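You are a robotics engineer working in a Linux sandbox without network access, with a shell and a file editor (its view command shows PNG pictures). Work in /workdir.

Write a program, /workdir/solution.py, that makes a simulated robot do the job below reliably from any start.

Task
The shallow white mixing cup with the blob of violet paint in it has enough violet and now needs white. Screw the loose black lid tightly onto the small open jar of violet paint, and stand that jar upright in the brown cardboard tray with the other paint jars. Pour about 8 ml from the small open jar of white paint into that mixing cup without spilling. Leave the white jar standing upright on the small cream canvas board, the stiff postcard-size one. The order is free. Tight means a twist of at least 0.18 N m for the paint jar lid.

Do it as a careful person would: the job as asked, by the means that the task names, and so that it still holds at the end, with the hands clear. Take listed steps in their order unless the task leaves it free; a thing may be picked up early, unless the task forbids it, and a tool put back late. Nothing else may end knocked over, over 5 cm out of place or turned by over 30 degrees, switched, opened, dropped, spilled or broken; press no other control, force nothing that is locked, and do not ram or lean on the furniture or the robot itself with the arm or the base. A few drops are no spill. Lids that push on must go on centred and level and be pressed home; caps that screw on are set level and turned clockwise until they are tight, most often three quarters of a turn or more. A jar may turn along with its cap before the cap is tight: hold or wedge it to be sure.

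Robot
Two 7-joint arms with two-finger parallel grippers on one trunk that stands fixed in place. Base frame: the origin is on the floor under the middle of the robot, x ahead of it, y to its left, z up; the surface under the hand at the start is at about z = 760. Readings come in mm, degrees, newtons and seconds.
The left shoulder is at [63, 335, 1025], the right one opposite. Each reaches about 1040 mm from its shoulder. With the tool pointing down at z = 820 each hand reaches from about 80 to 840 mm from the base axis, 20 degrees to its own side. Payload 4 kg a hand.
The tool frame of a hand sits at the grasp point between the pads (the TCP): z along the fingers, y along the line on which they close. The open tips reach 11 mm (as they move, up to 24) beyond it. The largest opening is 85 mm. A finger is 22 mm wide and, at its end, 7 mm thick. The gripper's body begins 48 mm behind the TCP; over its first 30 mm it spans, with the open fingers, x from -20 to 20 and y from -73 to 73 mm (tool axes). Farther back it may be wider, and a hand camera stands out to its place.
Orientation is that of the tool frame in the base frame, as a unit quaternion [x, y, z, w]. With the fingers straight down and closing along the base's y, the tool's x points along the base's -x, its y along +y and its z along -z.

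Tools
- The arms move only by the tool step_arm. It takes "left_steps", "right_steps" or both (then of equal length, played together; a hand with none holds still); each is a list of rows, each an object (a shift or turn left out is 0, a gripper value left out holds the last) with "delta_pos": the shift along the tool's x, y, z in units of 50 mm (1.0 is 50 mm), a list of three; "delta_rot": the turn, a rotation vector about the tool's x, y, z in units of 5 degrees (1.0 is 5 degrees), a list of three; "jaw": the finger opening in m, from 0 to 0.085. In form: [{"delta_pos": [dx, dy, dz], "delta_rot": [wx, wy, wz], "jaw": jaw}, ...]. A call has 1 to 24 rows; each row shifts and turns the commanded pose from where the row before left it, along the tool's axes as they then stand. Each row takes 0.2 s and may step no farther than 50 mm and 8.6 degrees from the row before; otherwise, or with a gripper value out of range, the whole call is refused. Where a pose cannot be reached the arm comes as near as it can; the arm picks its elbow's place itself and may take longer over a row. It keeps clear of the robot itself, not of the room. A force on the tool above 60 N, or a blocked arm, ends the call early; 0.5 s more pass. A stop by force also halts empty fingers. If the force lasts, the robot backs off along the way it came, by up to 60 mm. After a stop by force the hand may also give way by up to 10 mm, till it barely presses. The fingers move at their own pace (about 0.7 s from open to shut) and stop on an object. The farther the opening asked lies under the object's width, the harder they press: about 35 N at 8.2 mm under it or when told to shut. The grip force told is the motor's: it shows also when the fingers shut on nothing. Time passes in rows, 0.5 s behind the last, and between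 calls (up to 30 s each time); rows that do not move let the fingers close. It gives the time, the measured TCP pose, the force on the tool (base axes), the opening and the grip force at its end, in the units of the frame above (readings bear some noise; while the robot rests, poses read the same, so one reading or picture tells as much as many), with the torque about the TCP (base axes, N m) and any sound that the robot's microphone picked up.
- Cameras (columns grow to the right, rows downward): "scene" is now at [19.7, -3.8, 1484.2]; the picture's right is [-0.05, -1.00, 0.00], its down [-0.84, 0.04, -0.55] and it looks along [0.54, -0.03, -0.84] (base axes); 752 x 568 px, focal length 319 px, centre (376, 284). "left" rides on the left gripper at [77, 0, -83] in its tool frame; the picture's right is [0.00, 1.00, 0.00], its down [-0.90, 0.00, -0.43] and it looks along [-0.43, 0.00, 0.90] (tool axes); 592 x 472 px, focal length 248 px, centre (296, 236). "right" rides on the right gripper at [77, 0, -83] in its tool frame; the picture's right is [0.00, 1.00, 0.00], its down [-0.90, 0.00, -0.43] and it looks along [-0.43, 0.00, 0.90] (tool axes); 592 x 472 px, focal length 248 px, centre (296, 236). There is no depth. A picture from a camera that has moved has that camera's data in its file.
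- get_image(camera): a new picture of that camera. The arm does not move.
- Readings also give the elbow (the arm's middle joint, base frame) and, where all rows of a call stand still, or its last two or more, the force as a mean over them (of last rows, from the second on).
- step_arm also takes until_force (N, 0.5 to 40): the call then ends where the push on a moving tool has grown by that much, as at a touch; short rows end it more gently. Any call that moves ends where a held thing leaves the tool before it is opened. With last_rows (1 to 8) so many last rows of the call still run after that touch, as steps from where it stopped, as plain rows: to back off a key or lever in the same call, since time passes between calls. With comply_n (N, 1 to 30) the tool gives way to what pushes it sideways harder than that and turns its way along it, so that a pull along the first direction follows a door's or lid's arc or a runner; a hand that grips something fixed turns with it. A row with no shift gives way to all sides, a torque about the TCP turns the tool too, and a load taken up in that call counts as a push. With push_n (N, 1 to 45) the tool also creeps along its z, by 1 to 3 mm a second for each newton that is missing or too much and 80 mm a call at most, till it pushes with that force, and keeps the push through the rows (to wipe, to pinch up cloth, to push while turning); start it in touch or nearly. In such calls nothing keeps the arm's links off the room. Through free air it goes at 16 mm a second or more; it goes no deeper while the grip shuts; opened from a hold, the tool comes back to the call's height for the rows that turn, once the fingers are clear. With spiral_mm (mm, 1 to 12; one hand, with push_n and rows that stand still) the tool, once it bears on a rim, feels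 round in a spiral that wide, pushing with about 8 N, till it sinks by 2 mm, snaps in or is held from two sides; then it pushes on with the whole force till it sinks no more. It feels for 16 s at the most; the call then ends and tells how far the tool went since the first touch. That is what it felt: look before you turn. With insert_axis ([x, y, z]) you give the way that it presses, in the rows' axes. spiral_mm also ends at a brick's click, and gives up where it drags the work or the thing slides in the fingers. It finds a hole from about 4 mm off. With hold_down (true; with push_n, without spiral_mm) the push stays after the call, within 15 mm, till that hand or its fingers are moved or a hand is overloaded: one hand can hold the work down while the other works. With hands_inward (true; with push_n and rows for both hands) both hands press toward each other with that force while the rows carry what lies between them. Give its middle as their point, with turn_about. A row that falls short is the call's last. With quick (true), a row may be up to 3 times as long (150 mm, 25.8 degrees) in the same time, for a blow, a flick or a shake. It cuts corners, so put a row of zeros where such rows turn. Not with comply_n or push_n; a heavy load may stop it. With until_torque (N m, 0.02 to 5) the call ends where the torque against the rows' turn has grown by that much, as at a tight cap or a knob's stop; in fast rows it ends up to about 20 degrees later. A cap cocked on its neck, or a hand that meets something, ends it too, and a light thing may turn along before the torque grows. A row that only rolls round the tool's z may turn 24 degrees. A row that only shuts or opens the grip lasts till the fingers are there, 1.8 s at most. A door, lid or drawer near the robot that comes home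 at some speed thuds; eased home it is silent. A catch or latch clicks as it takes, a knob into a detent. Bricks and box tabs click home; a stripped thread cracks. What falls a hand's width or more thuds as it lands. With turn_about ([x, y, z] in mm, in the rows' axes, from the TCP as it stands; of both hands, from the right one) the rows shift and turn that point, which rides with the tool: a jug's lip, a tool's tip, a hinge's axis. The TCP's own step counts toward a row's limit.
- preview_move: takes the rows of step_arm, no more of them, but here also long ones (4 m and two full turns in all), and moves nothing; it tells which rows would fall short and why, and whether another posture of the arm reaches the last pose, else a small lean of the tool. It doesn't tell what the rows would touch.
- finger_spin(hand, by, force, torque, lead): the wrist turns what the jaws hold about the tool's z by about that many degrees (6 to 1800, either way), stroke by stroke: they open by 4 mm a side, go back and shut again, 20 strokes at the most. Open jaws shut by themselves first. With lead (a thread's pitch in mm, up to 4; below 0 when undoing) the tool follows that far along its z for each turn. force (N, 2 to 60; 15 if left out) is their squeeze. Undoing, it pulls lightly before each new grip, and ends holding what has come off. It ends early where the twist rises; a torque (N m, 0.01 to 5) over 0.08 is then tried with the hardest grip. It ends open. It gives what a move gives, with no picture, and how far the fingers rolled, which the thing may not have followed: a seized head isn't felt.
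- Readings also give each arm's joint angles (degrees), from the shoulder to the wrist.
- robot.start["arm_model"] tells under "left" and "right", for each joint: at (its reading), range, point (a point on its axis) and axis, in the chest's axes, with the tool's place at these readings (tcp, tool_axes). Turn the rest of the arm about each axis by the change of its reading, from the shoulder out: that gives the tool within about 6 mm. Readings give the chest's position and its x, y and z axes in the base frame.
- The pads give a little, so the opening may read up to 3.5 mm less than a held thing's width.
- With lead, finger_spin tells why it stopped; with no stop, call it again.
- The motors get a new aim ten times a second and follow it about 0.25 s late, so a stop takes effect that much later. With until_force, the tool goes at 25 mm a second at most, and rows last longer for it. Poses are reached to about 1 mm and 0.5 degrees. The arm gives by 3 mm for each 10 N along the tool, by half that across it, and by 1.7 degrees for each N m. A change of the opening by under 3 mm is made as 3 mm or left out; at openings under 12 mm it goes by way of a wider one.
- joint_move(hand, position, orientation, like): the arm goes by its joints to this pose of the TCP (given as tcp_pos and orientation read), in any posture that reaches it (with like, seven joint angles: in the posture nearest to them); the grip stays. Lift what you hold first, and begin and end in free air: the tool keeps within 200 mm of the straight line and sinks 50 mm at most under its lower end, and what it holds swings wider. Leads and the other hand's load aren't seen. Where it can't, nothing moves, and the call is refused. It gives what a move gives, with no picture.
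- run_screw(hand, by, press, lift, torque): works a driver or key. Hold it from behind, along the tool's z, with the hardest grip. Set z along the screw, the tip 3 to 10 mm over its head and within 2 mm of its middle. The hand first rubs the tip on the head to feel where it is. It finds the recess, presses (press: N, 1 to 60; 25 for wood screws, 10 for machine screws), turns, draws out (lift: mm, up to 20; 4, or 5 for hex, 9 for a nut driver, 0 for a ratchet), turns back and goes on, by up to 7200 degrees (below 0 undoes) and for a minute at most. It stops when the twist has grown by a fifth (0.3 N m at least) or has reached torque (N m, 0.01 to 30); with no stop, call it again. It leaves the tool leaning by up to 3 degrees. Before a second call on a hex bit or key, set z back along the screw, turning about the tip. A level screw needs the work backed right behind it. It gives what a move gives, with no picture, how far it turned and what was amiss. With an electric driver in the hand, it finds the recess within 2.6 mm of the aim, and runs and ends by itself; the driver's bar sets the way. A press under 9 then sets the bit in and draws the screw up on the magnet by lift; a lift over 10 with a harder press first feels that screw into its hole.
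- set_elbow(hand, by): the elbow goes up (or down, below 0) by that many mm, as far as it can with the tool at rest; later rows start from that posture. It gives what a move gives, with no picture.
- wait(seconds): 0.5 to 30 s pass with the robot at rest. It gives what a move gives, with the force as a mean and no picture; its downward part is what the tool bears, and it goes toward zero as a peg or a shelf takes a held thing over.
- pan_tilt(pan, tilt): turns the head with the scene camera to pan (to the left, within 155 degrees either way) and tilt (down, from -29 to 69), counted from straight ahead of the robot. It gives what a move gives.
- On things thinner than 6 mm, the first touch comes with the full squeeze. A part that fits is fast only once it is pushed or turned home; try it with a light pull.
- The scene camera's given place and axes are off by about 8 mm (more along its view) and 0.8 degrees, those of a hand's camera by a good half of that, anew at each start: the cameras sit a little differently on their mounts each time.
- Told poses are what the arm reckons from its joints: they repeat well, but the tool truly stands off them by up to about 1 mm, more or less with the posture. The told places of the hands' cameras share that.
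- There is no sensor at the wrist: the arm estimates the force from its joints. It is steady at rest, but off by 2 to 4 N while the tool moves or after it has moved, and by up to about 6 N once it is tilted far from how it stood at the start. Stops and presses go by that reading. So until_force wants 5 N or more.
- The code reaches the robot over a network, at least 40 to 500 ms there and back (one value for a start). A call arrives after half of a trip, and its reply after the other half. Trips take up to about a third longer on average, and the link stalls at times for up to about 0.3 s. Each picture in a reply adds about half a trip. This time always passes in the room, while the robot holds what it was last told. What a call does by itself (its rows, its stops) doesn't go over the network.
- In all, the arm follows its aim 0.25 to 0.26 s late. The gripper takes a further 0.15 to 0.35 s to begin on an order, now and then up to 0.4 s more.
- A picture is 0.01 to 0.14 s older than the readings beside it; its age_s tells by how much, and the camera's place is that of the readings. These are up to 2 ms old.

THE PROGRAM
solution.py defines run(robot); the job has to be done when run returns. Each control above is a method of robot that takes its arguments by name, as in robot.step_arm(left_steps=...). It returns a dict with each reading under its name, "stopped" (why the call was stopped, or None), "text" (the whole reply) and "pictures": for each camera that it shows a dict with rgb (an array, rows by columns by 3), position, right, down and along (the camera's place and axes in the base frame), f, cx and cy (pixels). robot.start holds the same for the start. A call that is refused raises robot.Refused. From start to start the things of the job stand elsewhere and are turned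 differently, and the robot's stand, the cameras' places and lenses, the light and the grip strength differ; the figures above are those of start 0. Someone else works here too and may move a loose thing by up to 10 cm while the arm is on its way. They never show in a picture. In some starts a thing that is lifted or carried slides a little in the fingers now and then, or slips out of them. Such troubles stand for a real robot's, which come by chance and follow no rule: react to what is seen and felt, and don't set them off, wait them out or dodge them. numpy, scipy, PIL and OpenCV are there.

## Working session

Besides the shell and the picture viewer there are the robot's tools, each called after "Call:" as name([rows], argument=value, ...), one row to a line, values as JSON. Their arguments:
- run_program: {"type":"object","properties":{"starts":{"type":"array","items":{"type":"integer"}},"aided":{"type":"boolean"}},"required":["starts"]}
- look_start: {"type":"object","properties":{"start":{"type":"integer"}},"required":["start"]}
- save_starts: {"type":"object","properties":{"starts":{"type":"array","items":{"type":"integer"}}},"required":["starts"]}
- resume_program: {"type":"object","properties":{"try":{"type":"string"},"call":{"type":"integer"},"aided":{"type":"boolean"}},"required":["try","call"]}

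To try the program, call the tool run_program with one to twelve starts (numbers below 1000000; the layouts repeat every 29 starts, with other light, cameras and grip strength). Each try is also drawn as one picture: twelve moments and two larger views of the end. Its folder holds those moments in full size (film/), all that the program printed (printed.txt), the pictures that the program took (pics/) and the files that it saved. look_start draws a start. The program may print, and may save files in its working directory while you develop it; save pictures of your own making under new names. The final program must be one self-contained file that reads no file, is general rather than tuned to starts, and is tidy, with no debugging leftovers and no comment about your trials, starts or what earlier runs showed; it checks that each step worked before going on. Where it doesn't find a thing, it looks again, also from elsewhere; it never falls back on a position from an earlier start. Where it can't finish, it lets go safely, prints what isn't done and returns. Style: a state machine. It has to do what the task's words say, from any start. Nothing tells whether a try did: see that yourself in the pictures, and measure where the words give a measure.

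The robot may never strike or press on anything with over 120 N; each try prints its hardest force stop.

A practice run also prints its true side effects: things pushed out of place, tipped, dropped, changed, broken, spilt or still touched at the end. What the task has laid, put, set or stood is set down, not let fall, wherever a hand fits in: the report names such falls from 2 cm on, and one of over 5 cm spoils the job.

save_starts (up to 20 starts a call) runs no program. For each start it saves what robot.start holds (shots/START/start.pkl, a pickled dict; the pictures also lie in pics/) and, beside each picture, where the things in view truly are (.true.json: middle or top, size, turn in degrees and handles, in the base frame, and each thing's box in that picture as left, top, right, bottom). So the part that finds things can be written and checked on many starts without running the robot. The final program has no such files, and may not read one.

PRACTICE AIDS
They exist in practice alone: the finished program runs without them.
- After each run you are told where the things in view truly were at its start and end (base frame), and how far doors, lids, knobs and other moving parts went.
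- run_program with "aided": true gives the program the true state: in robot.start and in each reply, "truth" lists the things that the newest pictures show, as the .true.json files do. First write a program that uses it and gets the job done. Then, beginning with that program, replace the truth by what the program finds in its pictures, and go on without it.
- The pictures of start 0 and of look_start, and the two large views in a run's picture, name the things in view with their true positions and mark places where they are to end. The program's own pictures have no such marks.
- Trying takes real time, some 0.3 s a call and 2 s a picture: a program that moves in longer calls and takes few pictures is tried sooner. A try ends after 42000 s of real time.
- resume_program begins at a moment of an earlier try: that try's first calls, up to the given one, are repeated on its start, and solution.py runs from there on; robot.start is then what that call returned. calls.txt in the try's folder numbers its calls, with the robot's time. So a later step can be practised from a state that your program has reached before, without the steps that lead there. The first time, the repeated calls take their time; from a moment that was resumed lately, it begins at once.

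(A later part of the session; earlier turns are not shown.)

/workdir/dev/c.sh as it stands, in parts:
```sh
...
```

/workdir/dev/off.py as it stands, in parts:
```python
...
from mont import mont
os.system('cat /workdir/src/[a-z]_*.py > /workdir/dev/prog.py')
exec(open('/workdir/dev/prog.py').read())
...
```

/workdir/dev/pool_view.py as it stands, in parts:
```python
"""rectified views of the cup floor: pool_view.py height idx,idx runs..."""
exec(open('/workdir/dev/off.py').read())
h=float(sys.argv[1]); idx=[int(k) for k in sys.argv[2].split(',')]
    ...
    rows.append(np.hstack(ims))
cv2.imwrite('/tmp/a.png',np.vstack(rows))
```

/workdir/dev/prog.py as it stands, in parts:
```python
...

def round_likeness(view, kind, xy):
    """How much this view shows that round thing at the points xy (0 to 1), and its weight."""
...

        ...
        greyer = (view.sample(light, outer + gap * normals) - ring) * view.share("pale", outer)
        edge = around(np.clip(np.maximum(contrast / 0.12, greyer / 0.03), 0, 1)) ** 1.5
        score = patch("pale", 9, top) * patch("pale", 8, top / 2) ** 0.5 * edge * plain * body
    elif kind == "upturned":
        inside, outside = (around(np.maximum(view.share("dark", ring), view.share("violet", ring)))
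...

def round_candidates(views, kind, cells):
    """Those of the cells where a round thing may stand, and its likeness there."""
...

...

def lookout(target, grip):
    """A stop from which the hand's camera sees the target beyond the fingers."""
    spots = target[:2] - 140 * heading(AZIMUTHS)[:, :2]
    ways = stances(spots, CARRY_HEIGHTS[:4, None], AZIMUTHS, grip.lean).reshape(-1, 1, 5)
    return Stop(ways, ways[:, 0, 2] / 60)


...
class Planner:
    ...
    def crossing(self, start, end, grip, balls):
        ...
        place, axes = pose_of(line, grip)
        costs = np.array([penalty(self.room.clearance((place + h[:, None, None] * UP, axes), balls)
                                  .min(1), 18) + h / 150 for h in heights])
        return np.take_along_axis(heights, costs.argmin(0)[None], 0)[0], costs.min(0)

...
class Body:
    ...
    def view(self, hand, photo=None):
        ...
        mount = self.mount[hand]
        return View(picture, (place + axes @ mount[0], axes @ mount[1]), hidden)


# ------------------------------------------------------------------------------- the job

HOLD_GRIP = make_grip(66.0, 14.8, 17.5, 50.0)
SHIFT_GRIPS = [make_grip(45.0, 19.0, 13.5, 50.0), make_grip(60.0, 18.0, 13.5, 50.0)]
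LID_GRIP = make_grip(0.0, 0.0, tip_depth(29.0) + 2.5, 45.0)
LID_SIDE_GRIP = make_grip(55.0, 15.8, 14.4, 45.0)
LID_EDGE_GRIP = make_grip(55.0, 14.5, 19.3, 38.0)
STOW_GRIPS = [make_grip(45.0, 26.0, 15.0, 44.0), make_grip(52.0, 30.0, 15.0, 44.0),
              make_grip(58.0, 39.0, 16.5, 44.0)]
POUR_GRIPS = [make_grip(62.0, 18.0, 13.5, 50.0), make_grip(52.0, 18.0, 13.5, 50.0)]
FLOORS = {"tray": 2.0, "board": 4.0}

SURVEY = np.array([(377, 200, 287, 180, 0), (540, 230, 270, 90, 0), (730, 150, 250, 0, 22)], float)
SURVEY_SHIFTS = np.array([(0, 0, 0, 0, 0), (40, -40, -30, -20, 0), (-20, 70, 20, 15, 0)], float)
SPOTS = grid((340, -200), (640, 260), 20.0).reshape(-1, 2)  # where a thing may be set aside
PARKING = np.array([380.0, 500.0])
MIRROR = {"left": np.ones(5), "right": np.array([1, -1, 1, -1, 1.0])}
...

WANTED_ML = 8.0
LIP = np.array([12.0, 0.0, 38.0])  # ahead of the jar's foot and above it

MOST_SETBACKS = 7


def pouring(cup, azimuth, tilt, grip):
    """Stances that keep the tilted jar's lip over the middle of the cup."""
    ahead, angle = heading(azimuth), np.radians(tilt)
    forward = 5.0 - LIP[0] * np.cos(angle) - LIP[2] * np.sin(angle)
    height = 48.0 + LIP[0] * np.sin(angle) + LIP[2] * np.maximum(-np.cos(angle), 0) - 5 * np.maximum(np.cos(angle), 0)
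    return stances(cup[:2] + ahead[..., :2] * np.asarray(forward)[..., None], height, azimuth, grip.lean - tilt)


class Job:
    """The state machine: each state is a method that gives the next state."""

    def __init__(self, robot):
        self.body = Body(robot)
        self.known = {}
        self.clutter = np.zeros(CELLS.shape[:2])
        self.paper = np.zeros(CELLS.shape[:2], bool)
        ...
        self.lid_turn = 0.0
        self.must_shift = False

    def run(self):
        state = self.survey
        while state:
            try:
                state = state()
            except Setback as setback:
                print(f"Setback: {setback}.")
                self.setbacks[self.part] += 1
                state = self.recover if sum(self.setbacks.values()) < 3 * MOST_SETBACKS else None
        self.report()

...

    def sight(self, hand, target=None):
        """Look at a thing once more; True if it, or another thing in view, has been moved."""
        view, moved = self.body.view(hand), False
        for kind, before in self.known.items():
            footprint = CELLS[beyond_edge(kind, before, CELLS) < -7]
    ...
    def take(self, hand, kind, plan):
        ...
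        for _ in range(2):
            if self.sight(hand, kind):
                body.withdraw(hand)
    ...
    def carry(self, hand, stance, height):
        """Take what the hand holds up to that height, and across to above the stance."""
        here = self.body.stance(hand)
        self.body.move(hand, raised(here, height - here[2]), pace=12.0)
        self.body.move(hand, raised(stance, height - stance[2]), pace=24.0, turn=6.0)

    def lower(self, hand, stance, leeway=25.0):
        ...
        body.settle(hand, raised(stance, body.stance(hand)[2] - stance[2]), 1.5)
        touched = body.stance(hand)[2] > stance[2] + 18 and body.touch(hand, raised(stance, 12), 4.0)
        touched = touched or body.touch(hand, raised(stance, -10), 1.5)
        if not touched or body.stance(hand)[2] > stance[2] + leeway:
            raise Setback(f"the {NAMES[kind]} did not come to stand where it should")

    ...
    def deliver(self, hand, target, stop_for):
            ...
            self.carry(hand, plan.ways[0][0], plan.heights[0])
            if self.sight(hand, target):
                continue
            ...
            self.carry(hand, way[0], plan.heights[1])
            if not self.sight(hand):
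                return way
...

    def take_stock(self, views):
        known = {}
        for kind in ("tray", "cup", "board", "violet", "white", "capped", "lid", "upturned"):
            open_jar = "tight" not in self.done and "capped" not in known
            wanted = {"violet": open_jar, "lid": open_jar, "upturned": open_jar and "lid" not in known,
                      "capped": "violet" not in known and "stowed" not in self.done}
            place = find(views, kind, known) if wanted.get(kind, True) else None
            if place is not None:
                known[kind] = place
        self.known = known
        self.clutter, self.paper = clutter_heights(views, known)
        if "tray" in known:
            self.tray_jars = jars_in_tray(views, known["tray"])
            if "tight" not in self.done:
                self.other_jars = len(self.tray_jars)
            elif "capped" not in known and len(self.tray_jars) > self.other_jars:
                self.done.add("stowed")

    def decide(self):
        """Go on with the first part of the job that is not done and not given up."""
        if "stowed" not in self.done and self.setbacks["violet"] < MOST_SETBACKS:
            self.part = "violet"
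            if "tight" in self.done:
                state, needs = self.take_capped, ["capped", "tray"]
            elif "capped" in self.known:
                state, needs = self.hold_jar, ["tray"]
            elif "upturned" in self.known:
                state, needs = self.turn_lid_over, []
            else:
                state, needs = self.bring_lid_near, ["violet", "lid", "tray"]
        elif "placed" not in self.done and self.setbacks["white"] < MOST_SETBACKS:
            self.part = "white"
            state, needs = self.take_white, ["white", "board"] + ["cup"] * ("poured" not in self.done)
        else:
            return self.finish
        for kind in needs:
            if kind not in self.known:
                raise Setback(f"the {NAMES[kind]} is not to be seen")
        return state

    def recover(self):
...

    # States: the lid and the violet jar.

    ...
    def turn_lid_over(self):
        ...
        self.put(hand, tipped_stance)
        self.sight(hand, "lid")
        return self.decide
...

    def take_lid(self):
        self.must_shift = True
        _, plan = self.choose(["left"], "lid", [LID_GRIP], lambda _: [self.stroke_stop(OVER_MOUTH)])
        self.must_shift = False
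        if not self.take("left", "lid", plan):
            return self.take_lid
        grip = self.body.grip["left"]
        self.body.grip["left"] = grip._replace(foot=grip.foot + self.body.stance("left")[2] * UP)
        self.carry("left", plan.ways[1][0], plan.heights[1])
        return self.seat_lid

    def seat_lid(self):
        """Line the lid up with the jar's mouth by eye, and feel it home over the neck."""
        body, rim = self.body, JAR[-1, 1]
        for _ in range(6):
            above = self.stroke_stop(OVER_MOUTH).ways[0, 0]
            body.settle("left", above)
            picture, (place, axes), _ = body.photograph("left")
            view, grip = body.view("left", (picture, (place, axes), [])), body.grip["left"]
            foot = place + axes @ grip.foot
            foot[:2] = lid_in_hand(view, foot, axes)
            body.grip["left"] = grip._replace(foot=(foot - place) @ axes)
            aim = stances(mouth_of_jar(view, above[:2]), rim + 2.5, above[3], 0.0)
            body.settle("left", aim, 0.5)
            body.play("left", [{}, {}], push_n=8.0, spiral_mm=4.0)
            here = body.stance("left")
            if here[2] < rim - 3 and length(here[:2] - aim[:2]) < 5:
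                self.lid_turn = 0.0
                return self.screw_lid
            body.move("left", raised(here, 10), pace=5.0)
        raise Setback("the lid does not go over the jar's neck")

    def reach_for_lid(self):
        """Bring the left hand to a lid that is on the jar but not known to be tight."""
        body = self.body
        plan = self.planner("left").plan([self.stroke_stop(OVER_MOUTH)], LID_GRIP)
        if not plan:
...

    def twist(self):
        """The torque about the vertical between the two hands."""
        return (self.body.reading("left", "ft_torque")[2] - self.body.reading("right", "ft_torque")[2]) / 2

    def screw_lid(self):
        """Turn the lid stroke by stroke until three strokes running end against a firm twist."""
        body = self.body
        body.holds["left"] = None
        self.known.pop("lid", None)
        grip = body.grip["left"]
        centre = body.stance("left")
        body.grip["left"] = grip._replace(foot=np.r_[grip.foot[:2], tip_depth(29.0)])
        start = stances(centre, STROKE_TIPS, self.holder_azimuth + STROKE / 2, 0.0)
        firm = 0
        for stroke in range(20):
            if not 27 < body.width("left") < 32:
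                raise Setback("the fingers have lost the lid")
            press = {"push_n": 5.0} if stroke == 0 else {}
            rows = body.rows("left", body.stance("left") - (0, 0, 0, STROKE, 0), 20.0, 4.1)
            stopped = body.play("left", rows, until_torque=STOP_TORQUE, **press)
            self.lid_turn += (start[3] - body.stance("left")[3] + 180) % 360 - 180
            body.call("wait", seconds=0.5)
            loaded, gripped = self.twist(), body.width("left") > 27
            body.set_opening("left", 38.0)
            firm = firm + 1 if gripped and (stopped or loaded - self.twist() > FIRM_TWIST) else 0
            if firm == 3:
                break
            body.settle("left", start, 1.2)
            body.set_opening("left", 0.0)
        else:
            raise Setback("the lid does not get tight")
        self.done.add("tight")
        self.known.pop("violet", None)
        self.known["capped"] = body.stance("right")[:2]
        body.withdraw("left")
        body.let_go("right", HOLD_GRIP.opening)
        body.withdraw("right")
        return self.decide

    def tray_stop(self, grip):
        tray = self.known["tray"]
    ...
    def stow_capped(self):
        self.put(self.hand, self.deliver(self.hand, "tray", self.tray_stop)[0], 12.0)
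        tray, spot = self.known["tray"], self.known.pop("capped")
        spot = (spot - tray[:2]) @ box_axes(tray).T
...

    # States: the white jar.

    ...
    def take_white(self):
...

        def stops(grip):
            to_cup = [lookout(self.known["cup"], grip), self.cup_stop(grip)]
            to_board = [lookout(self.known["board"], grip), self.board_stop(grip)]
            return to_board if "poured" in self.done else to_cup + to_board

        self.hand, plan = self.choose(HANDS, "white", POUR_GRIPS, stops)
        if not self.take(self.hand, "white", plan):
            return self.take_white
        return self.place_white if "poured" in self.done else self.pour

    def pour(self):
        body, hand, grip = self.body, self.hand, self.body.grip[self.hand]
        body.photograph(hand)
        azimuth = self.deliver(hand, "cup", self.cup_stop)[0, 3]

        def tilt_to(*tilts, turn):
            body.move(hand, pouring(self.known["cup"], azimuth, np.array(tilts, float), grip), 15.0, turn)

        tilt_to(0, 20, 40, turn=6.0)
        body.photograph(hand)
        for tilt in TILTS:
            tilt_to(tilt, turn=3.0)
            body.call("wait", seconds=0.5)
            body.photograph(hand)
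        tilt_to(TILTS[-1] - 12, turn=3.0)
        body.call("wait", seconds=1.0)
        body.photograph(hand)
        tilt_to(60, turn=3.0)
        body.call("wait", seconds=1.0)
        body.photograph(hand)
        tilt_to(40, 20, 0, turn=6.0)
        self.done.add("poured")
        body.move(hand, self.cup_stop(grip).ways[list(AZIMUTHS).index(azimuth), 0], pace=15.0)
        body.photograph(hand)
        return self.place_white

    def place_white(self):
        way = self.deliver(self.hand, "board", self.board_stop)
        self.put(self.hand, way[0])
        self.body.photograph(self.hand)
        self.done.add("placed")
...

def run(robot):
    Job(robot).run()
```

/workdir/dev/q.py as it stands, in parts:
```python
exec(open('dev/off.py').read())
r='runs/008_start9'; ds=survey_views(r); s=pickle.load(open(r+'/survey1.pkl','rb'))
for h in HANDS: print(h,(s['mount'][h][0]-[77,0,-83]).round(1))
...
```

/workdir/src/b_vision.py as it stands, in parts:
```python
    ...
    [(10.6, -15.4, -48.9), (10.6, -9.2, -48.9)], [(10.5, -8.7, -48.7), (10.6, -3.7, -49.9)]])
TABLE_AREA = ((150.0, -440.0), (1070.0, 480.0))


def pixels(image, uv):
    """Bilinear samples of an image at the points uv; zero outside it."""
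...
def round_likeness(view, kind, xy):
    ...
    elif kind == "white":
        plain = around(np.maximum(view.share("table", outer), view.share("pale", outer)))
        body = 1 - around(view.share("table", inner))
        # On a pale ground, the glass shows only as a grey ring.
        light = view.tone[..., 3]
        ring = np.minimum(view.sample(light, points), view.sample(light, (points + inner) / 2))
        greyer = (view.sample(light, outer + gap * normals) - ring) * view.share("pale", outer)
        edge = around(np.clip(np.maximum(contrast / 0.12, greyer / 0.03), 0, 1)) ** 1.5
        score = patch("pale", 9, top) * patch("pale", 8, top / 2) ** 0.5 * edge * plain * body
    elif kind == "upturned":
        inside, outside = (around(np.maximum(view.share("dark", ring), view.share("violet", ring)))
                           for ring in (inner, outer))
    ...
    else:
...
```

```bash
cd /workdir && cat > /tmp/t3.py <<'E'
exec(open('/workdir/dev/off.py').read())
src=open('/workdir/dev/prog.py').read(); i=src.index('def round_likeness'); j=src.index('def round_candidates'); fn=src[i:j]
old='edge = around(np.clip(np.maximum(contrast / 0.12, greyer / 0.03), 0, 1)) ** 1.5'
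variants={'old':'pass','now':old,
 'max4':'edge = np.maximum(edge, around(np.clip(np.maximum(contrast / 0.12, greyer / 0.03), 0, 1)) ** 5)',
 'max4b':'edge = np.maximum(edge, 0.7*around(np.clip(np.maximum(contrast / 0.12, greyer / 0.025), 0, 1)) ** 3)'}
data=[]
for run in sorted(glob.glob('runs/01[023]_*')):
    vs=survey_views(run)
    if len(vs)<6 or run[5:] not in ('010_start3','012_start2','010_start4','012_start17','013_start21','012_start22','010_start16','010_start15','010_start6','013_start27','013_start28'): continue
    p=true_of(vs[-1],'white'); sv=pickle.load(open(run+'/survey1.pkl','rb')); known={k:v for k,v in sv['known'].items() if k in('tray','cup','violet')}
    cells=grid(*TABLE_AREA,4.).reshape(-1,2)
    for k,pl in known.items(): cells=cells[beyond_edge(k,pl,cells)>8]
    data.append((run[5:],[x['view'] for x in vs],cells,p))
for run in sorted(glob.glob('runs/012_*')):
    fs=sorted(glob.glob(run+'/v*_place_white.pkl'))
    if fs:
        d=loadv(fs[-1]); p=true_of(d,'white'); data.append(('B'+run[5:],[d['view']],grid(p-60,p+60,3.).reshape(-1,2),p))
for name,line in variants.items():
    exec(fn.replace(old,line)); out=[]
    for n,views,cells,p in data:
        c,l=round_candidates(views,'white',cells); near=length(c-p)<15
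        out.append('%.2f/%.2f'%(l[near].max(),l[~near].max()))
    print(name,*out)
print([d[0] for d in data])
E
python3 /tmp/t3.py
```

```text
old 0.87/0.50 0.91/0.47 0.55/0.46 0.85/0.47 0.92/0.43 0.85/0.50 0.83/0.50 0.93/0.72 0.88/0.48 0.87/0.44 0.83/0.48 0.29/0.39 0.37/0.47 0.28/0.44 0.30/0.51 0.37/0.37 0.31/0.40 0.33/0.45
now 0.87/0.64 0.91/0.70 0.55/0.46 0.85/0.47 0.92/0.63 0.85/0.52 0.83/0.58 0.93/0.73 0.88/0.76 0.89/0.53 0.82/0.42 0.83/0.28 0.92/0.37 0.87/0.44 0.96/0.39 0.83/0.40 0.79/0.43 0.94/0.42
max4 0.87/0.50 0.91/0.47 0.55/0.46 0.85/0.47 0.92/0.43 0.85/0.50 0.83/0.50 0.93/0.72 0.88/0.56 0.87/0.44 0.83/0.48 0.59/0.39 0.82/0.47 0.67/0.44 0.95/0.51 0.57/0.37 0.50/0.40 0.88/0.45
max4b 0.87/0.50 0.91/0.47 0.55/0.46 0.85/0.47 0.92/0.43 0.85/0.50 0.83/0.50 0.93/0.72 0.88/0.50 0.87/0.44 0.83/0.48 0.56/0.39 0.67/0.47 0.60/0.44 0.67/0.51 0.51/0.37 0.51/0.40 0.66/0.45
['010_start15', '010_start16', '010_start3', '010_start4', '010_start6', '012_start17', '012_start2', '012_start22', '013_start21', '013_start27', '013_start28', 'B012_start0', 'B012_start17', 'B012_start19', 'B012_start2', 'B012_start20', 'B012_start22', 'B012_start25']
```

```bash
cd /workdir && cat > /tmp/t4.py <<'E'
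exec(open('/workdir/dev/off.py').read())
rows=[]
for run,p in (('010_start3',None),('012_start22',(774,-436)),('013_start21',(530,-360)),('010_start3',(886,256))):
    vs=survey_views('runs/'+run); p=true_of(vs[-1],'white') if p is None else np.array(p,float); ims=[]
    for d in vs:
        v=d['view']; u=v.project(at_height(p,20)); im=cv2.resize(cv2.getRectSubPix(d['bgr'],(70,70),tuple(map(float,np.clip(u,-200,900)))),(210,210),interpolation=cv2.INTER_CUBIC)
        draw(d,outline(v,'white',p)[0][::3],0,(0,0,255),3,im,u-34.5)
        s,w=round_likeness(v,'white',p[None]); cv2.putText(im,'%.2f w%.2f'%(s[0],w[0]),(3,14),0,.5,(0,255,255),1); ims.append(im)
    rows.append(np.hstack(ims))
cv2.imwrite('/tmp/a.png',np.vstack(rows))
E
python3 /tmp/t4.py && echo ok
```

```text
ok
```

View /tmp/a.png

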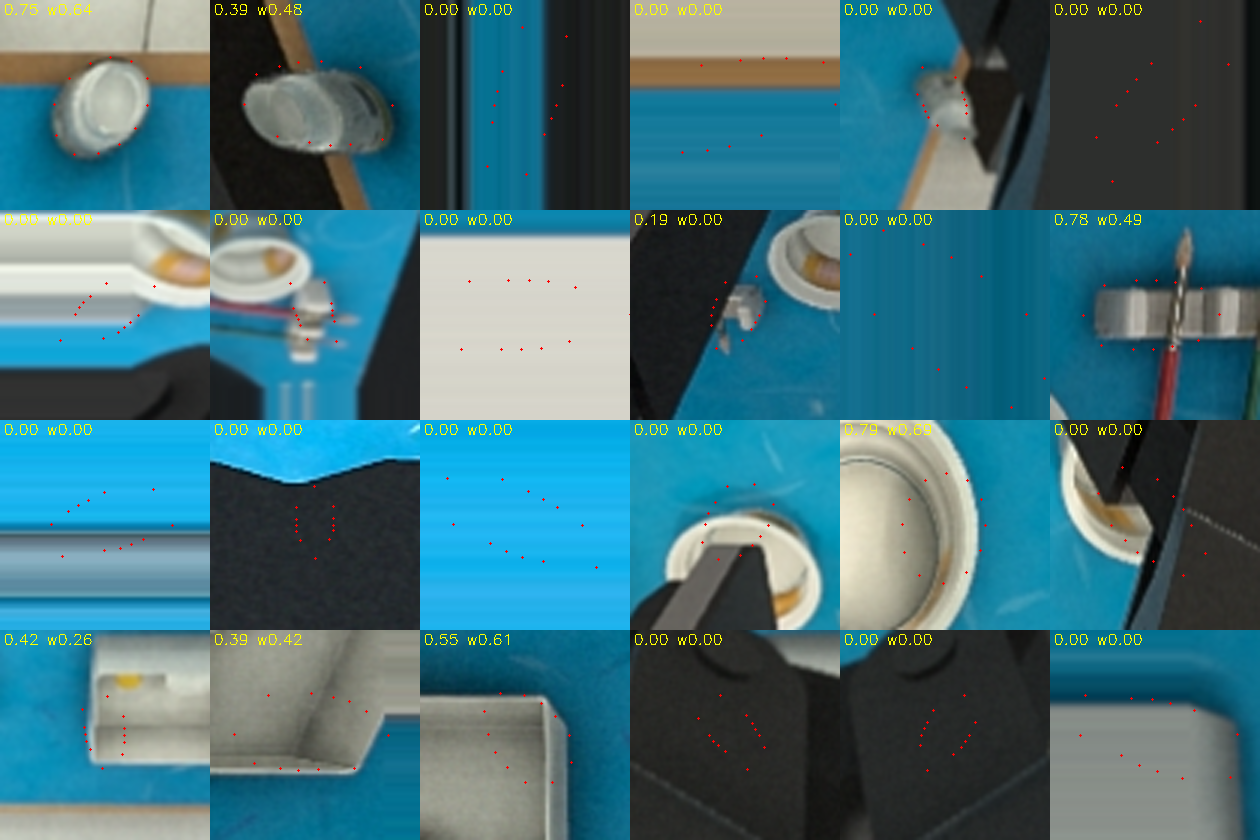

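```bash
cd /workdir && cat > /tmp/t3.py <<'E'
exec(open('/workdir/dev/off.py').read())
src=open('/workdir/dev/prog.py').read(); i=src.index('def round_likeness'); j=src.index('def round_candidates'); fn=src[i:j]
a=fn.index('        edge = around(np.clip(np.maximum(contrast / 0.12, greyer'); b=fn.index('    elif kind == "upturned"')
base='patch("pale", 9, top) * patch("pale", 8, top / 2) ** 0.5 * body'
both='around(np.clip(np.maximum(contrast / 0.12, greyer / 0.03), 0, 1))'
variants={'old':f'{base}*edge*plain',
 'A':f'{base}*np.maximum(edge**3,0.8*{both}**4)*plain**.5',
 'B':f'{base}*np.maximum(edge**3,0.8*{both}**4*around(view.share("pale",outer))**.5)*plain**.5',
 'C':f'{base}*np.maximum(edge**3,0.9*{both}**3*around(view.share("pale",outer)))*plain**.5'}
F={}
for n,v in variants.items():
    exec(fn[:a]+'        score = '+v+'\n'+fn[b:]); F[n]=round_likeness
out={n:[] for n in F}
def test(name,views,cells,p):
    global round_likeness
    for n in F:
        round_likeness=F[n]; c,l=round_candidates(views,'white',cells); near=length(c-p)<15
        out[n].append((round(float(l[near].max()),2),round(float(l[~near].max()),2),name))
seen=set()
for run in sorted(glob.glob('runs/01[023]_*'))[int(sys.argv[1])::2]:
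    vs=survey_views(run)
    if len(vs)<6: continue
    p=true_of(vs[-1],'white'); sv=pickle.load(open(run+'/survey1.pkl','rb')); known={k:v for k,v in sv['known'].items() if k in('tray','cup','violet')}
    cells=grid(*TABLE_AREA,4.).reshape(-1,2)
    for k,pl in known.items(): cells=cells[beyond_edge(k,pl,cells)>8]
    test(run[5:],[x['view'] for x in vs],cells,p)
    fs=sorted(glob.glob(run+'/v*_place_white.pkl'))
    if fs:
        d=loadv(fs[-1]); p=true_of(d,'white'); test('B'+run[5:],[d['view']],grid(p-60,p+60,3.).reshape(-1,2),p)
for n,r in out.items():
    print(n,'true',[x[0] for x in sorted(x for x in r if x[2][0]!='B')[:4]],'false',[x[1:] for x in sorted(r,key=lambda x:-x[1])[:4]],'board',[x[:2] for x in r if x[2][0]=='B'])
E
(python3 /tmp/t3.py 0 > /tmp/o0 2>&1 &) ; sleep 3; python3 /tmp/t3.py 1; sleep 15; cat /tmp/o0
```

```text
old true [0.55, 0.55, 0.74, 0.81] false [(0.61, '013_start24'), (0.54, '013_start8'), (0.5, '010_start15'), (0.5, '012_start19')] board [(0.28, 0.44), (0.37, 0.37), (0.33, 0.45)]
A true [0.6, 0.61, 0.81, 0.83] false [(0.51, '013_start8'), (0.5, '013_start21'), (0.42, '013_start24'), (0.34, '012_start25')] board [(0.58, 0.11), (0.51, 0.08), (0.72, 0.12)]
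B true [0.6, 0.61, 0.8, 0.81] false [(0.51, '013_start8'), (0.42, '013_start24'), (0.39, '013_start21'), (0.34, '012_start25')] board [(0.58, 0.11), (0.51, 0.08), (0.72, 0.12)]
C true [0.6, 0.61, 0.8, 0.81] false [(0.51, '013_start8'), (0.42, '013_start24'), (0.37, '013_start21'), (0.34, '012_start25')] board [(0.7, 0.18), (0.64, 0.15), (0.82, 0.18)]
old true [0.77, 0.83, 0.83, 0.84] false [(0.72, '012_start22'), (0.6, '010_start1'), (0.6, '013_start1'), (0.57, '013_start23')] board [(0.29, 0.39), (0.37, 0.47), (0.3, 0.51), (0.31, 0.4)]
A true [0.81, 0.83, 0.88, 0.88] false [(0.64, '012_start22'), (0.42, '010_start1'), (0.4, '010_start16'), (0.39, '013_start1')] board [(0.52, 0.09), (0.68, 0.14), (0.76, 0.15), (0.46, 0.11)]
B true [0.8, 0.83, 0.88, 0.88] false [(0.64, '012_start22'), (0.42, '010_start1'), (0.39, '013_start1'), (0.37, '010_start11')] board [(0.52, 0.09), (0.68, 0.14), (0.76, 0.15), (0.46, 0.11)]
C true [0.8, 0.83, 0.88, 0.88] false [(0.64, '012_start22'), (0.42, '010_start1'), (0.39, '013_start1'), (0.37, '010_start11')] board [(0.65, 0.09), (0.79, 0.14), (0.86, 0.15), (0.59, 0.17)]
```

```bash
cd /workdir && . dev/c.sh; for r in runs/01[012]_*; do n=$(grep -c until_torque $r/log.txt); [ $n -gt 0 ] && echo -n "${r#runs/}:$n "; done; echo; sed -n '/STATE screw_lid/,/STATE take_capped/p' runs/012_start19/log.txt | grep -E "until_torque|wait" | sed -E 's/ q \[[^]]*\]//; s/HELD.*\] [0-9]+//; s/step_ //' | cut -c1-200 | tail -14
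```

```text
011_start13:11 011_start25:10 011_start9:11 012_start0:10 012_start13:10 012_start17:10 012_start19:11 012_start2:11 012_start20:10 012_start22:10 012_start25:10 
   . 227.0 l 14 {'until_torque': 0.42} [458.7, 0.7, 35.1, -22.0, -0.1] w 28.8 32.2 F [-0.5, -0.1, 0.2] Tz -0.09 -0.15 stopped in row 11 (left hand): the torque grew by the amount asked; the commanded 
   . 228.3 wait l 0 {'seconds': 0.5} [458.7, 0.7, 35.0, -22.0, -0.1] w 28.8 32.8 F [-0.3, 0.2, 0.2] Tz -0.09 -0.16
   . 237.6 l 14 {'until_torque': 0.42} [459.1, 0.1, 35.1, -38.0, 0.1] w 29.2 32.1 F [0.1, 1.4, -0.7] Tz 0.04 -0.17
   . 238.9 wait l 0 {'seconds': 0.5} [459.2, -0.1, 35.1, -37.9, 0.0] w 29.2 32.6 F [0.1, 2.3, -0.9] Tz 0.02 -0.16
   . 248.9 l 14 {'until_torque': 0.42} [458.6, 0.3, 34.8, -37.8, -0.3] w 29.2 32.4 F [0.0, 4.1, 0.5] Tz -0.05 0.06
   . 250.1 wait l 0 {'seconds': 0.5} [458.6, 0.3, 34.8, -37.8, -0.3] w 29.2 33.0 F [0.1, 4.1, 0.7] Tz -0.05 0.05
   . 260.0 l 14 {'until_torque': 0.42} [458.8, 0.9, 34.4, -37.6, -0.0] w 29.2 33.0 F [-0.4, 0.7, -0.3] Tz -0.03 -0.17
   . 261.3 wait l 0 {'seconds': 0.5} [458.7, 0.9, 34.3, -37.6, -0.0] w 29.2 32.9 F [-0.2, 0.8, -0.3] Tz -0.03 -0.18
   . 270.7 l 14 {'until_torque': 0.42} [459.1, 0.1, 34.6, -5.3, -0.3] w 28.8 32.6 F [1.0, 2.2, -0.9] Tz -0.46 0.02 stopped in row 7 (left hand): the torque grew by the amount asked; the commanded pose
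   . 271.9 wait l 0 {'seconds': 0.5} [459.2, 0.0, 34.6, -5.3, -0.3] w 28.8 32.9 F [1.6, 1.5, -0.9] Tz -0.49 0.07
   . 278.8 l 14 {'until_torque': 0.42} [460.0, -0.3, 35.5, 6.5, -0.0] w 29.2 32.7 F [-0.8, -2.0, -0.9] Tz 0.13 -0.27 stopped in row 4 (left hand): the torque grew by the amount asked; the commanded po
   . 280.0 wait l 0 {'seconds': 0.5} [460.0, -0.4, 35.7, 6.5, -0.0] w 29.2 32.8 F [-1.1, -1.0, -1.1] Tz 0.11 -0.27
   . 285.8 l 14 {'until_torque': 0.42} [458.9, -0.4, 35.8, 14.9, 0.3] w 29.2 32.6 F [1.0, -1.2, 0.6] Tz -0.34 -0.14 stopped in row 3 (left hand): the torque grew by the amount asked; the commanded pos
   . 287.1 wait l 0 {'seconds': 0.5} [459.1, -0.2, 35.9, 14.9, 0.4] w 29.2 32.9 F [0.6, -0.4, 0.4] Tz -0.36 -0.1
```

```bash
cd /workdir && cat > dev/strokes.py <<'E'
import re,sys,glob
for f in sorted(sum([glob.glob(f'runs/{r}_*/log.txt') for r in sys.argv[1:]],[])):
    L=[l for l in open(f) if l.startswith('   .')]; out=[]
    def tw(l): m=re.search(r'Tz (\S+) (\S+)',l); return (float(m[1])-float(m[2]))/2
    for k,l in enumerate(L):
        if 'until_torque' in l and k+2<len(L):
            m=re.search(r'stopped in row (\d+)',l); out.append('%s%+.2f'%('[%s]'%m[1] if m else '',tw(L[k+1])-tw(L[k+2]))); g=re.search(r' w \S+ (\S+)',l)[1]
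    if out: print(f.split('/')[1],'F',g,*out)
E
python3 dev/strokes.py 009 011 012
```

```text
009_start0 F 34.8 +0.03 +0.01 +0.03 -0.04 -0.02 +0.03 +0.33 [3]+0.32
009_start18 F 17.5 +0.05 -0.08 +0.06 -0.02 -0.02 -0.06 +0.25 [9]-0.06 [4]+0.07 [13]+0.08 [3]-0.26 [3]-0.30 +0.38 [16]+0.07
009_start9 F 26.4 +0.07 -0.07 +0.18 -0.02 +0.04 +0.11 +0.24 [4]-0.05 [7]+0.08 [3]-0.14 +0.58 [3]-0.30 [16]+0.20 [11]-0.15 [3]-0.14 [3]-0.14 [3]-0.10 [9]+0.11
011_start13 F 26.8 -0.03 +0.05 -0.05 -0.04 -0.05 +0.04 -0.00 +0.08 +0.26 [3]+0.09 [3]-0.30
011_start25 F 34.4 +0.01 +0.01 +0.00 +0.02 +0.01 +0.04 +0.02 +0.39 [3]+0.07 [3]+0.03
011_start9 F 26.2 +0.04 +0.03 +0.09 +0.07 +0.12 -0.01 +0.14 +0.17 [3]-0.07 [5]+0.13 [3]-0.10
012_start0 F 34.8 +0.05 +0.02 +0.02 +0.00 [14]-0.03 +0.04 +0.00 [14]-0.07 [3]-0.06 [3]-0.10
012_start13 F 26.6 +0.07 -0.01 +0.08 +0.10 -0.04 +0.15 +0.01 +0.35 [3]+0.05 [3]-0.22
012_start17 F 29.1 +0.09 +0.01 -0.04 +0.00 +0.10 -0.05 +0.06 +0.28 [3]+0.09 [2]+0.18
012_start19 F 32.6 -0.03 +0.11 +0.13 -0.07 [11]-0.02 +0.13 -0.03 +0.16 [7]-0.18 [4]+0.20 [3]-0.12
012_start2 F 37.2 +0.16 -0.01 -0.02 -0.04 -0.06 -0.03 +0.10 +0.22 [3]-0.23 [3]+0.10 [3]+0.08
012_start20 F 34.1 +0.05 +0.06 +0.02 +0.06 +0.14 -0.03 +0.04 +0.42 [3]+0.16 [3]+0.11
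012_start22 F 29.9 +0.05 +0.12 +0.01 +0.15 +0.13 -0.11 +0.02 [14]+0.11 [3]+0.12 [3]+0.34
012_start25 F 34.4 +0.05 +0.06 +0.08 -0.00 +0.08 +0.07 +0.03 +0.47 [3]+0.23 [3]+0.06
```

```bash
cd /workdir && python3 - <<'E'
exec(open('/workdir/dev/sub.py').read())
s=open('src/b_vision.py').read()
a=s.index('        plain = around(np.maximum(view.share("table", outer)'); b=s.index('    elif kind == "upturned":')
s=s[:a]+'''        # On a pale ground, the glass shows only as a grey ring.
        light, pale = view.tone[..., 3], view.share("pale", outer)
        ring = np.minimum(view.sample(light, points), view.sample(light, (points + inner) / 2))
        greyer = (view.sample(light, outer + gap * normals) - ring) * pale
        faint = around(np.clip(np.maximum(contrast / 0.12, greyer / 0.03), 0, 1))
        plain = around(np.maximum(view.share("table", outer), pale))
        body = patch("pale", 8, top / 2) ** 0.5 * (1 - around(view.share("table", inner)))
        rim = np.maximum(edge ** 3, 0.9 * faint ** 3 * around(pale))
        score = patch("pale", 9, top) * body * rim * plain ** 0.5
'''+s[b:]
s=s.rstrip('\n')+'''


def has_slid(view, kind, pose, grip):
    """Whether the ground shows where the far side of the held jar's top ought to be."""
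    radius, top = ROUND[kind][-1]
    spots = (radius - 4) * heading(np.array([-20.0, 0.0, 20.0])) + top * UP
    uv = view.project(pose[0] + (grip.foot + spots @ tool_axes(0.0, grip.lean)) @ pose[1].T)
    return pixels(view.mask["table"] + view.mask["brown"], uv).mean() > 0.5


def pool_volume(view, cup):
    """How many ml the round pool of white paint on the cup's floor holds."""
    light = np.log(view.rgb[..., 1] + 0.02)
    rays = heading(np.arange(0.0, 360.0, 7.5))[:, :2]
    best = np.r_[cup, 16.0]
    for reach, step in (((20, 20, 9), 1.0), ((1, 1, 1), 0.2)):
        circles = grid(best - reach, best + reach, step).reshape(-1, 1, 3)
        within, inner, outer = (circles[..., :2] + (circles[..., 2:] + beyond) * rays
                                for beyond in (-3.0, -0.8, 0.8))
        drop = view.sample(light, inner, POOL_DEPTH) - view.sample(light, outer, POOL_DEPTH)
        edge = (np.tanh(drop / 0.05) + 0.3 * np.tanh(drop / 0.8)) * (length(outer - cup) < 27)
        score = (edge - 3 * view.share("violet", within, POOL_DEPTH)).mean(1)
        best = circles[(score * circles[:, 0, 2] ** 0.2).argmax(), 0]
    return POOL_ML * best[2] ** 2


'''
s=s.replace('''TABLE_AREA = ((150.0, -440.0), (1070.0, 480.0))
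''','''TABLE_AREA = ((150.0, -440.0), (1070.0, 480.0))
POOL_DEPTH = 3.5  # height of the widest part of a pool of this thick paint
POOL_ML = 0.0186  # its volume over its squared radius
''')
open('src/b_vision.py','w').write(s)

sub('src/d_plan.py',
('''def lookout(target, grip):
    """A stop from which the hand's camera sees the target beyond the fingers."""
    spots = target[:2] - 140 * heading(AZIMUTHS)[:, :2]
    ways = stances(spots, CARRY_HEIGHTS[:4, None], AZIMUTHS, grip.lean).reshape(-1, 1, 5)
    return Stop(ways, ways[:, 0, 2] / 60)
''','''def low_over(spots, grip):
    """A stop as low as may be over one spot, or over a spot for each azimuth."""
    ways = stances(spots, CARRY_HEIGHTS[:4, None], AZIMUTHS, grip.lean).reshape(-1, 1, 5)
    return Stop(ways, ways[:, 0, 2] / 60)


def lookout(target, grip):
    """A stop from which the hand's camera sees the target beyond the fingers."""
    return low_over(target[:2] - 140 * heading(AZIMUTHS)[:, :2], grip)
'''),
('''        costs = np.array([penalty(self.room.clearance((place + h[:, None, None] * UP, axes), balls)
                                  .min(1), 18) + h / 150 for h in heights])
''','''        room = [self.room.clearance((place + h[:, None, None] * UP, axes), balls) for h in heights]
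        costs = penalty(np.min(room, 2), 18) + heights / 80
'''))

sub('src/e_body.py',
('''        return View(picture, (place + axes @ mount[0], axes @ mount[1]), hidden)
''','''        return View(picture, (place + axes @ mount[0], axes @ mount[1]), hidden)

    def view_of_load(self, hand):
        """A view with nothing masked out, and the tool's pose in it."""
        picture, pose, _ = self.photograph(hand)
        return self.view(hand, (picture, pose, [])), pose

    def check_grip(self, hand):
        """Make sure that a jar in the hand still sits as it was taken."""
        kind, grip = self.holds[hand], self.grip[hand]
        if kind in ("lid", "upturned"):
            return
        view, pose = self.view_of_load(hand)
        by_neck = self.width(hand) < 27
        if by_neck or has_slid(view, kind, pose, grip):
            sunk = np.clip(self.stance(hand)[2], 0, 30.0 if by_neck else 12.0)
            self.grip[hand] = grip._replace(foot=grip.foot - sunk * UP @ tool_axes(0.0, grip.lean))
            raise Setback(f"the {NAMES[kind]} has slid in the {hand} hand")
'''))

sub('src/f_job.py',
(('WANTED_ML = 8.0','class Job:'),'''WANTED_ML = 8.0
LIP = (12.0, 38.0)  # ahead of the jar's foot, and above it
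VIEW_TILT = 60.0  # nothing runs out yet, and the camera sees the cup's whole floor
# Dips of a jar with the usual fill: the ml poured in all after each, its tilt, and its seconds.
DIPS = np.array([(3.35, 78, 2), (5.35, 86, 2), (6.9, 94, 2), (8.2, 102, 2), (8.7, 110, 2),
                 (9.3, 112, 8)])
CRISP_ML = 4.5  # a larger pool has a film round it, and may measure more than it is

MOST_SETBACKS = 7  # for each of the two jars


def pouring(cup, azimuth, tilt, grip):
    """Stances that keep the tilted jar's lip over the middle of the cup."""
    sin, cos = np.sin(np.radians(tilt)), np.cos(np.radians(tilt))
    forward = 5.0 - LIP[0] * cos - LIP[1] * sin
    height = 48.0 + LIP[0] * sin - cos * np.where(cos < 0, LIP[1], 5.0)
    spot = cup + heading(azimuth)[..., :2] * forward[..., None]
    return stances(spot, height, azimuth, grip.lean - tilt)


'''),
('''        self.must_shift = False

    def run(self):''','''        self.must_shift = False
        self.dipped = 0.0
        self.surplus = 0.0

    def run(self):'''),
('''            except Setback as setback:
                print(f"Setback: {setback}.")
                self.setbacks[self.part] += 1
                state = self.recover if sum(self.setbacks.values()) < 3 * MOST_SETBACKS else None
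''','''            except (Setback, ValueError) as setback:
                print(f"Setback: {setback}.")
                self.setbacks[self.part] += 1
                left = 3 * MOST_SETBACKS - sum(self.setbacks.values())
                state = self.recover if left > 0 else self.finish if left == 0 else None
'''),
('''    def sight(self, hand, target=None):
        """Look at a thing once more; True if it, or another thing in view, has been moved."""
        view, moved = self.body.view(hand), False
''','''    def sight(self, view, target=None):
        """Look for a thing once more; True if it, or another thing in view, has been moved."""
        moved = False
'''),
('if self.sight(hand, kind):','if self.sight(body.view(hand), kind):'),
('if self.sight(hand, target):','if self.sight(self.body.view(hand), target):'),
('if not self.sight(hand):','if not self.sight(self.body.view(hand)):'),
('self.sight(hand, "lid")','self.sight(body.view(hand), "lid")'),
('''        here = self.body.stance(hand)
        self.body.move(hand, raised(here, height - here[2]), pace=12.0)
        self.body.move(hand, raised(stance, height - stance[2]), pace=24.0, turn=6.0)
''','''        body, here = self.body, self.body.stance(hand)
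        if height > here[2] + 2:
            body.move(hand, raised(here, height - here[2]), pace=12.0)
            body.check_grip(hand)
        body.move(hand, raised(stance, height - stance[2]), pace=24.0, turn=6.0)
        body.check_grip(hand)
'''),
('''        touched = body.stance(hand)[2] > stance[2] + 18 and body.touch(hand, raised(stance, 12), 4.0)
        touched = touched or body.touch(hand, raised(stance, -10), 1.5)
        if not touched or body.stance(hand)[2] > stance[2] + leeway:
''','''        high = body.stance(hand)[2] > stance[2] + 18
        touched = (high and body.touch(hand, raised(stance, 12), 4.0)
                   or body.touch(hand, raised(stance, -12), 1.5))
        if not touched or body.stance(hand)[2] > stance[2] + leeway:
            self.clutter[length(CELLS - stance[:2]) < 15] = CLUTTER_LEVELS[2]
'''),
(('    def take_stock(self, views):','    # States: the lid and the violet jar.'),'''    def take_stock(self, views):
        """Find the things of the job, and see whether a jar already stands where it is to end."""
        known, before = {}, self.known
        for kind in ("tray", "cup", "board", "violet", "white", "capped", "lid", "upturned"):
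            uncapped = "tight" not in self.done and "capped" not in known
            wanted = {"violet": uncapped, "lid": uncapped,
                      "upturned": uncapped and "lid" not in known,
                      "capped": "violet" not in known and "stowed" not in self.done}
            place = find(views, kind, known) if wanted.get(kind, True) else None
            if place is not None:
                known[kind] = place
        self.known = known
        self.clutter, self.paper = clutter_heights(views, known)
        if "tray" in known:
            self.tray_jars = jars_in_tray(views, known["tray"])
            one_more = "capped" not in known and len(self.tray_jars) > self.other_jars
            if "tight" not in self.done:
                self.other_jars = len(self.tray_jars)
            elif one_more or "capped" in before and self.in_tray(self.tray_jars, before["capped"]):
                self.done.add("stowed")
        if "dipped" in self.done and self.on_board():
            self.done.add("placed")

    def in_tray(self, jars, spot):
        """Whether one of these jars in the tray stands on that spot of the table."""
        tray = self.known["tray"]
        return np.any(length(tray[:2] + jars @ box_axes(tray) - spot) < 12)

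    def on_board(self):
        return ({"white", "board"} <= set(self.known)
                and beyond_edge("board", self.known["board"], self.known["white"]) < -22)

    def decide(self):
        """Go on with the first part of the job that is not done and not given up."""
        if "stowed" not in self.done and self.setbacks["violet"] < MOST_SETBACKS:
            self.part = "violet"
            if "tight" in self.done:
                state, needs = self.take_capped, ["capped", "tray"]
            elif "capped" in self.known:
                state, needs = self.hold_jar, ["tray"]
            elif "upturned" in self.known:
                state, needs = self.turn_lid_over, []
            else:
                state, needs = self.bring_lid_near, ["violet", "lid", "tray"]
        elif "placed" not in self.done and self.setbacks["white"] < MOST_SETBACKS:
            self.part = "white"
            state, needs = self.take_white, ["white", "board"]
            needs += [] if "dipped" in self.done else ["cup"]
        else:
            return self.finish
        for kind in needs:
            if kind not in self.known:
                raise Setback(f"the {NAMES[kind]} is not to be seen")
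        return state

    def set_aside(self, hand):
        """Set down what the hand holds: right below if there is room, else on a free spot."""
        body, kind, grip = self.body, self.body.holds[hand], self.body.grip[hand]
        here = body.stance(hand)
        level = stances(here, here[2], here[3], grip.lean)
        if abs(here[4] - grip.lean) > 5:
            body.move(hand, level, turn=6.0)
        below = raised(level, -here[2])
        planner = self.planner(hand, without=[kind])
        if not planner.plan([Stop(below[None, None], np.zeros(1))], grip, kind, level):
            plan = self.onward(hand, [around(SPOTS, 0.0, grip.lean, self.spot_costs(kind, here))])
            below = plan.ways[0][0]
            body.move(hand, [raised(s, plan.heights[0] - s[2]) for s in (level, below)], 20.0, 6.0)
        self.put(hand, below, 22.0)

    def recover(self):
        """Put down what is held, clear the hands, and look again."""
        body = self.body
        for hand in HANDS:
            if body.holds[hand] and body.stance(hand)[2] > 2.5:
                self.set_aside(hand)
            body.let_go(hand, max(body.width(hand), 44.0))
            body.withdraw(hand)
        return self.survey

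    def finish(self):
        """Leave the hands clear; what one still holds is lowered until it meets something."""
        body = self.body
        for hand in HANDS:
            if body.holds[hand]:
                here = body.stance(hand)
                body.touch(hand, stances(here, -12.0, here[3], body.grip[hand].lean), 2.0)
                body.let_go(hand, body.grip[hand].opening)
            body.withdraw(hand)

'''),
(('    def take_lid(self):','    def reach_for_lid(self):'),'''    def take_lid(self):
        """Take the lid from above, and bring it low over the table to the jar."""
        body, jar = self.body, self.known["violet"]
        beside = jar + 70 * heading(azimuth_of(self.known["lid"] - jar))[:2]
        self.must_shift = True
        _, plan = self.choose(["left"], "lid", [LID_GRIP],
                              lambda grip: [low_over(beside, grip), self.stroke_stop(OVER_MOUTH)])
        self.must_shift = False
        if not self.take("left", "lid", plan):
            return self.take_lid
        body.grip["left"] = LID_GRIP._replace(foot=LID_GRIP.foot + body.stance("left")[2] * UP)
        for way, height in zip(plan.ways[1:], plan.heights[1:]):
            self.carry("left", way[0], height)
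        return self.seat_lid

    def seat_lid(self):
        """Line the lid up with the jar's mouth by eye, and feel it home over the neck."""
        body, rim = self.body, JAR[-1, 1]
        for _ in range(6):
            above = self.stroke_stop(OVER_MOUTH).ways[0, 0]
            body.settle("left", above)
            (view, (place, axes)), grip = body.view_of_load("left"), body.grip["left"]
            foot = place + axes @ grip.foot
            foot[:2] = lid_in_hand(view, foot, axes)
            body.grip["left"] = grip._replace(foot=(foot - place) @ axes)
            aim = stances(mouth_of_jar(view, above[:2]), rim + 2.5, above[3], 0.0)
            body.settle("left", aim, 0.5)
            body.play("left", [{}, {}], push_n=8.0, spiral_mm=4.0)
            here = body.stance("left")
            if here[2] < rim - 3 and length(here[:2] - aim[:2]) < 5:
                self.lid_turn = 0.0
                return self.screw_lid
            body.move("left", raised(here, 10), pace=5.0)
        raise Setback("the lid does not go over the jar's neck")

'''),
(('    def twist(self):','    def tray_stop(self, grip):'),'''    def twist(self):
        """The torque about the vertical between the two hands."""
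        left, right = (self.body.reading(hand, "ft_torque")[2] for hand in HANDS)
        return (left - right) / 2

    def stroke(self, centre, turn, **options):
        """Turn the lid clockwise by so much and let it go; True if that met a firm twist."""
        body = self.body
        if body.width("left") > 34:
            start = stances(centre, STROKE_TIPS, self.holder_azimuth + turn / 2, 0.0)
            body.settle("left", start, 1.2)
            body.set_opening("left", 0.0)
        if not 27 < body.width("left") < 32:
            raise Setback("the fingers have lost the lid")
        start = body.stance("left")
        rows = body.rows("left", start - (0, 0, 0, turn, 0), 20.0, 4.1)
        stopped = body.play("left", rows, **options)
        self.lid_turn += (start[3] - body.stance("left")[3] + 180) % 360 - 180
        body.call("wait", seconds=0.5)
        loaded, gripped = self.twist(), body.width("left") > 27
        body.set_opening("left", 38.0)
        return gripped and (stopped or loaded - self.twist() > FIRM_TWIST)

    def screw_lid(self):
        """Turn the lid stroke by stroke until three strokes running end against a firm twist."""
        body, grip, centre = self.body, self.body.grip["left"], self.body.stance("left")
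        body.holds["left"] = None
        self.known.pop("lid", None)
        body.grip["left"] = grip._replace(foot=np.r_[grip.foot[:2], tip_depth(29.0)])
        firm = [self.stroke(centre, STROKE, until_torque=STOP_TORQUE, push_n=5.0)]
        while sum(firm[-3:]) < 3:
            if len(firm) == 20:
                raise Setback("the lid does not get tight")
            firm.append(self.stroke(centre, STROKE, until_torque=STOP_TORQUE))
        if self.lid_turn < LEAST_TURN:
            while self.lid_turn > -STROKE / 2:
                self.stroke(centre, -STROKE)
            raise Setback("the lid sat cocked and has been turned back")
        self.done.add("tight")
        self.known.pop("violet", None)
        self.known["capped"] = body.stance("right")[:2]
        body.withdraw("left")
        body.let_go("right", HOLD_GRIP.opening)
        body.withdraw("right")
        return self.decide

'''),
(('        tray, spot = self.known["tray"], self.known.pop("capped")','    # States: the white jar.'),'''        jars = jars_in_tray([self.body.view(self.hand)], self.known["tray"])
        if not self.in_tray(jars, self.known["capped"]):
            raise Setback("the violet jar is not seen standing in the tray")
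        tray, spot = self.known["tray"], self.known.pop("capped")
        self.tray_jars = np.vstack([self.tray_jars, (spot - tray[:2]) @ box_axes(tray).T])
        self.done.add("stowed")
        return self.decide

'''),
(('        def stops(grip):','def run(robot):'),'''        def stops(grip):
            to_board = [lookout(self.known["board"], grip), self.board_stop(grip)]
            if "dipped" in self.done:
                return to_board
            return [lookout(self.known["cup"], grip), self.cup_stop(grip)] + to_board

        self.hand, plan = self.choose(HANDS, "white", POUR_GRIPS, stops)
        if not self.take(self.hand, "white", plan):
            return self.take_white
        return self.place_white if "dipped" in self.done else self.pour

    def pour(self):
        """Dip the jar ever deeper; the pool tells how much more or less than usual runs out."""
        body, hand = self.body, self.hand
        way = self.deliver(hand, "cup", self.cup_stop)

        def tilted(*tilts):
            return pouring(self.known["cup"], way[0, 3], np.array(tilts, float), body.grip[hand])

        body.move(hand, tilted(0, 20, 40, VIEW_TILT), 15.0, 6.0)
        view = body.view(hand)
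        for usual in DIPS[:, 0]:
            usual = min(usual, WANTED_ML - self.surplus)
            if usual < self.dipped + 0.25:
                continue
            if self.sight(view):
                raise Setback("something has been moved during the pour")
            tilt, seconds = (np.interp(usual, DIPS[:, 0], column) for column in DIPS.T[1:])
            body.play(hand, body.rows(hand, tilted(tilt), 15.0, 5.0) + [{}] * int(5 * seconds))
            self.dipped = usual
            body.move(hand, tilted(VIEW_TILT), 15.0, 5.0)
            body.call("wait", seconds=1.0)
            view = body.view(hand)
            seen = pool_volume(view, self.known["cup"])
            if seen < max(CRISP_ML, usual + self.surplus - 1.5):
                self.surplus = seen - usual
        self.done.add("dipped")
        if abs(self.dipped + self.surplus - WANTED_ML) < 1:
            self.done.add("poured")
        body.move(hand, np.vstack([tilted(40, 20, 0), way[0]]), 15.0, 6.0)
        return self.place_white

    def place_white(self):
        self.put(self.hand, self.deliver(self.hand, "board", self.board_stop)[0])
        self.sight(self.body.view(self.hand), "white")
        if not self.on_board():
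            raise Setback("the white jar is not seen standing on the board")
        self.done.add("placed")
        return self.decide


'''))
E
cat dev/sub.py; dev/build.sh ""; grep -n "def run(robot)" -B5 -A3 dev/prog.py; grep -n "^class Job" -B3 -A3 dev/prog.py
```

```text
def sub(p,*pairs):
    p='/workdir/'+p; s=open(p).read()
    for a,b in pairs:
        if isinstance(a,tuple):
            i=s.index(a[0]); j=s.index(a[1],i) if a[1] else len(s); s=s[:i]+b+s[j:]
        else:
            assert s.count(a)==1,(p,a,s.count(a)); s=s.replace(a,b)
    open(p,'w').write(s)
1691 dev/prog.py
1685-            raise Setback("the white jar is not seen standing on the board")
1686-        self.done.add("placed")
1687-        return self.decide
1688-
1689-
1690:def run(robot):
1691-    Job(robot).run()
1093-    return stances(spot, height, azimuth, grip.lean - tilt)
1094-
1095-
1096:class Job:
1097-    """The state machine: each state is a method that gives the next state."""
1098-
1099-    def __init__(self, robot):
```

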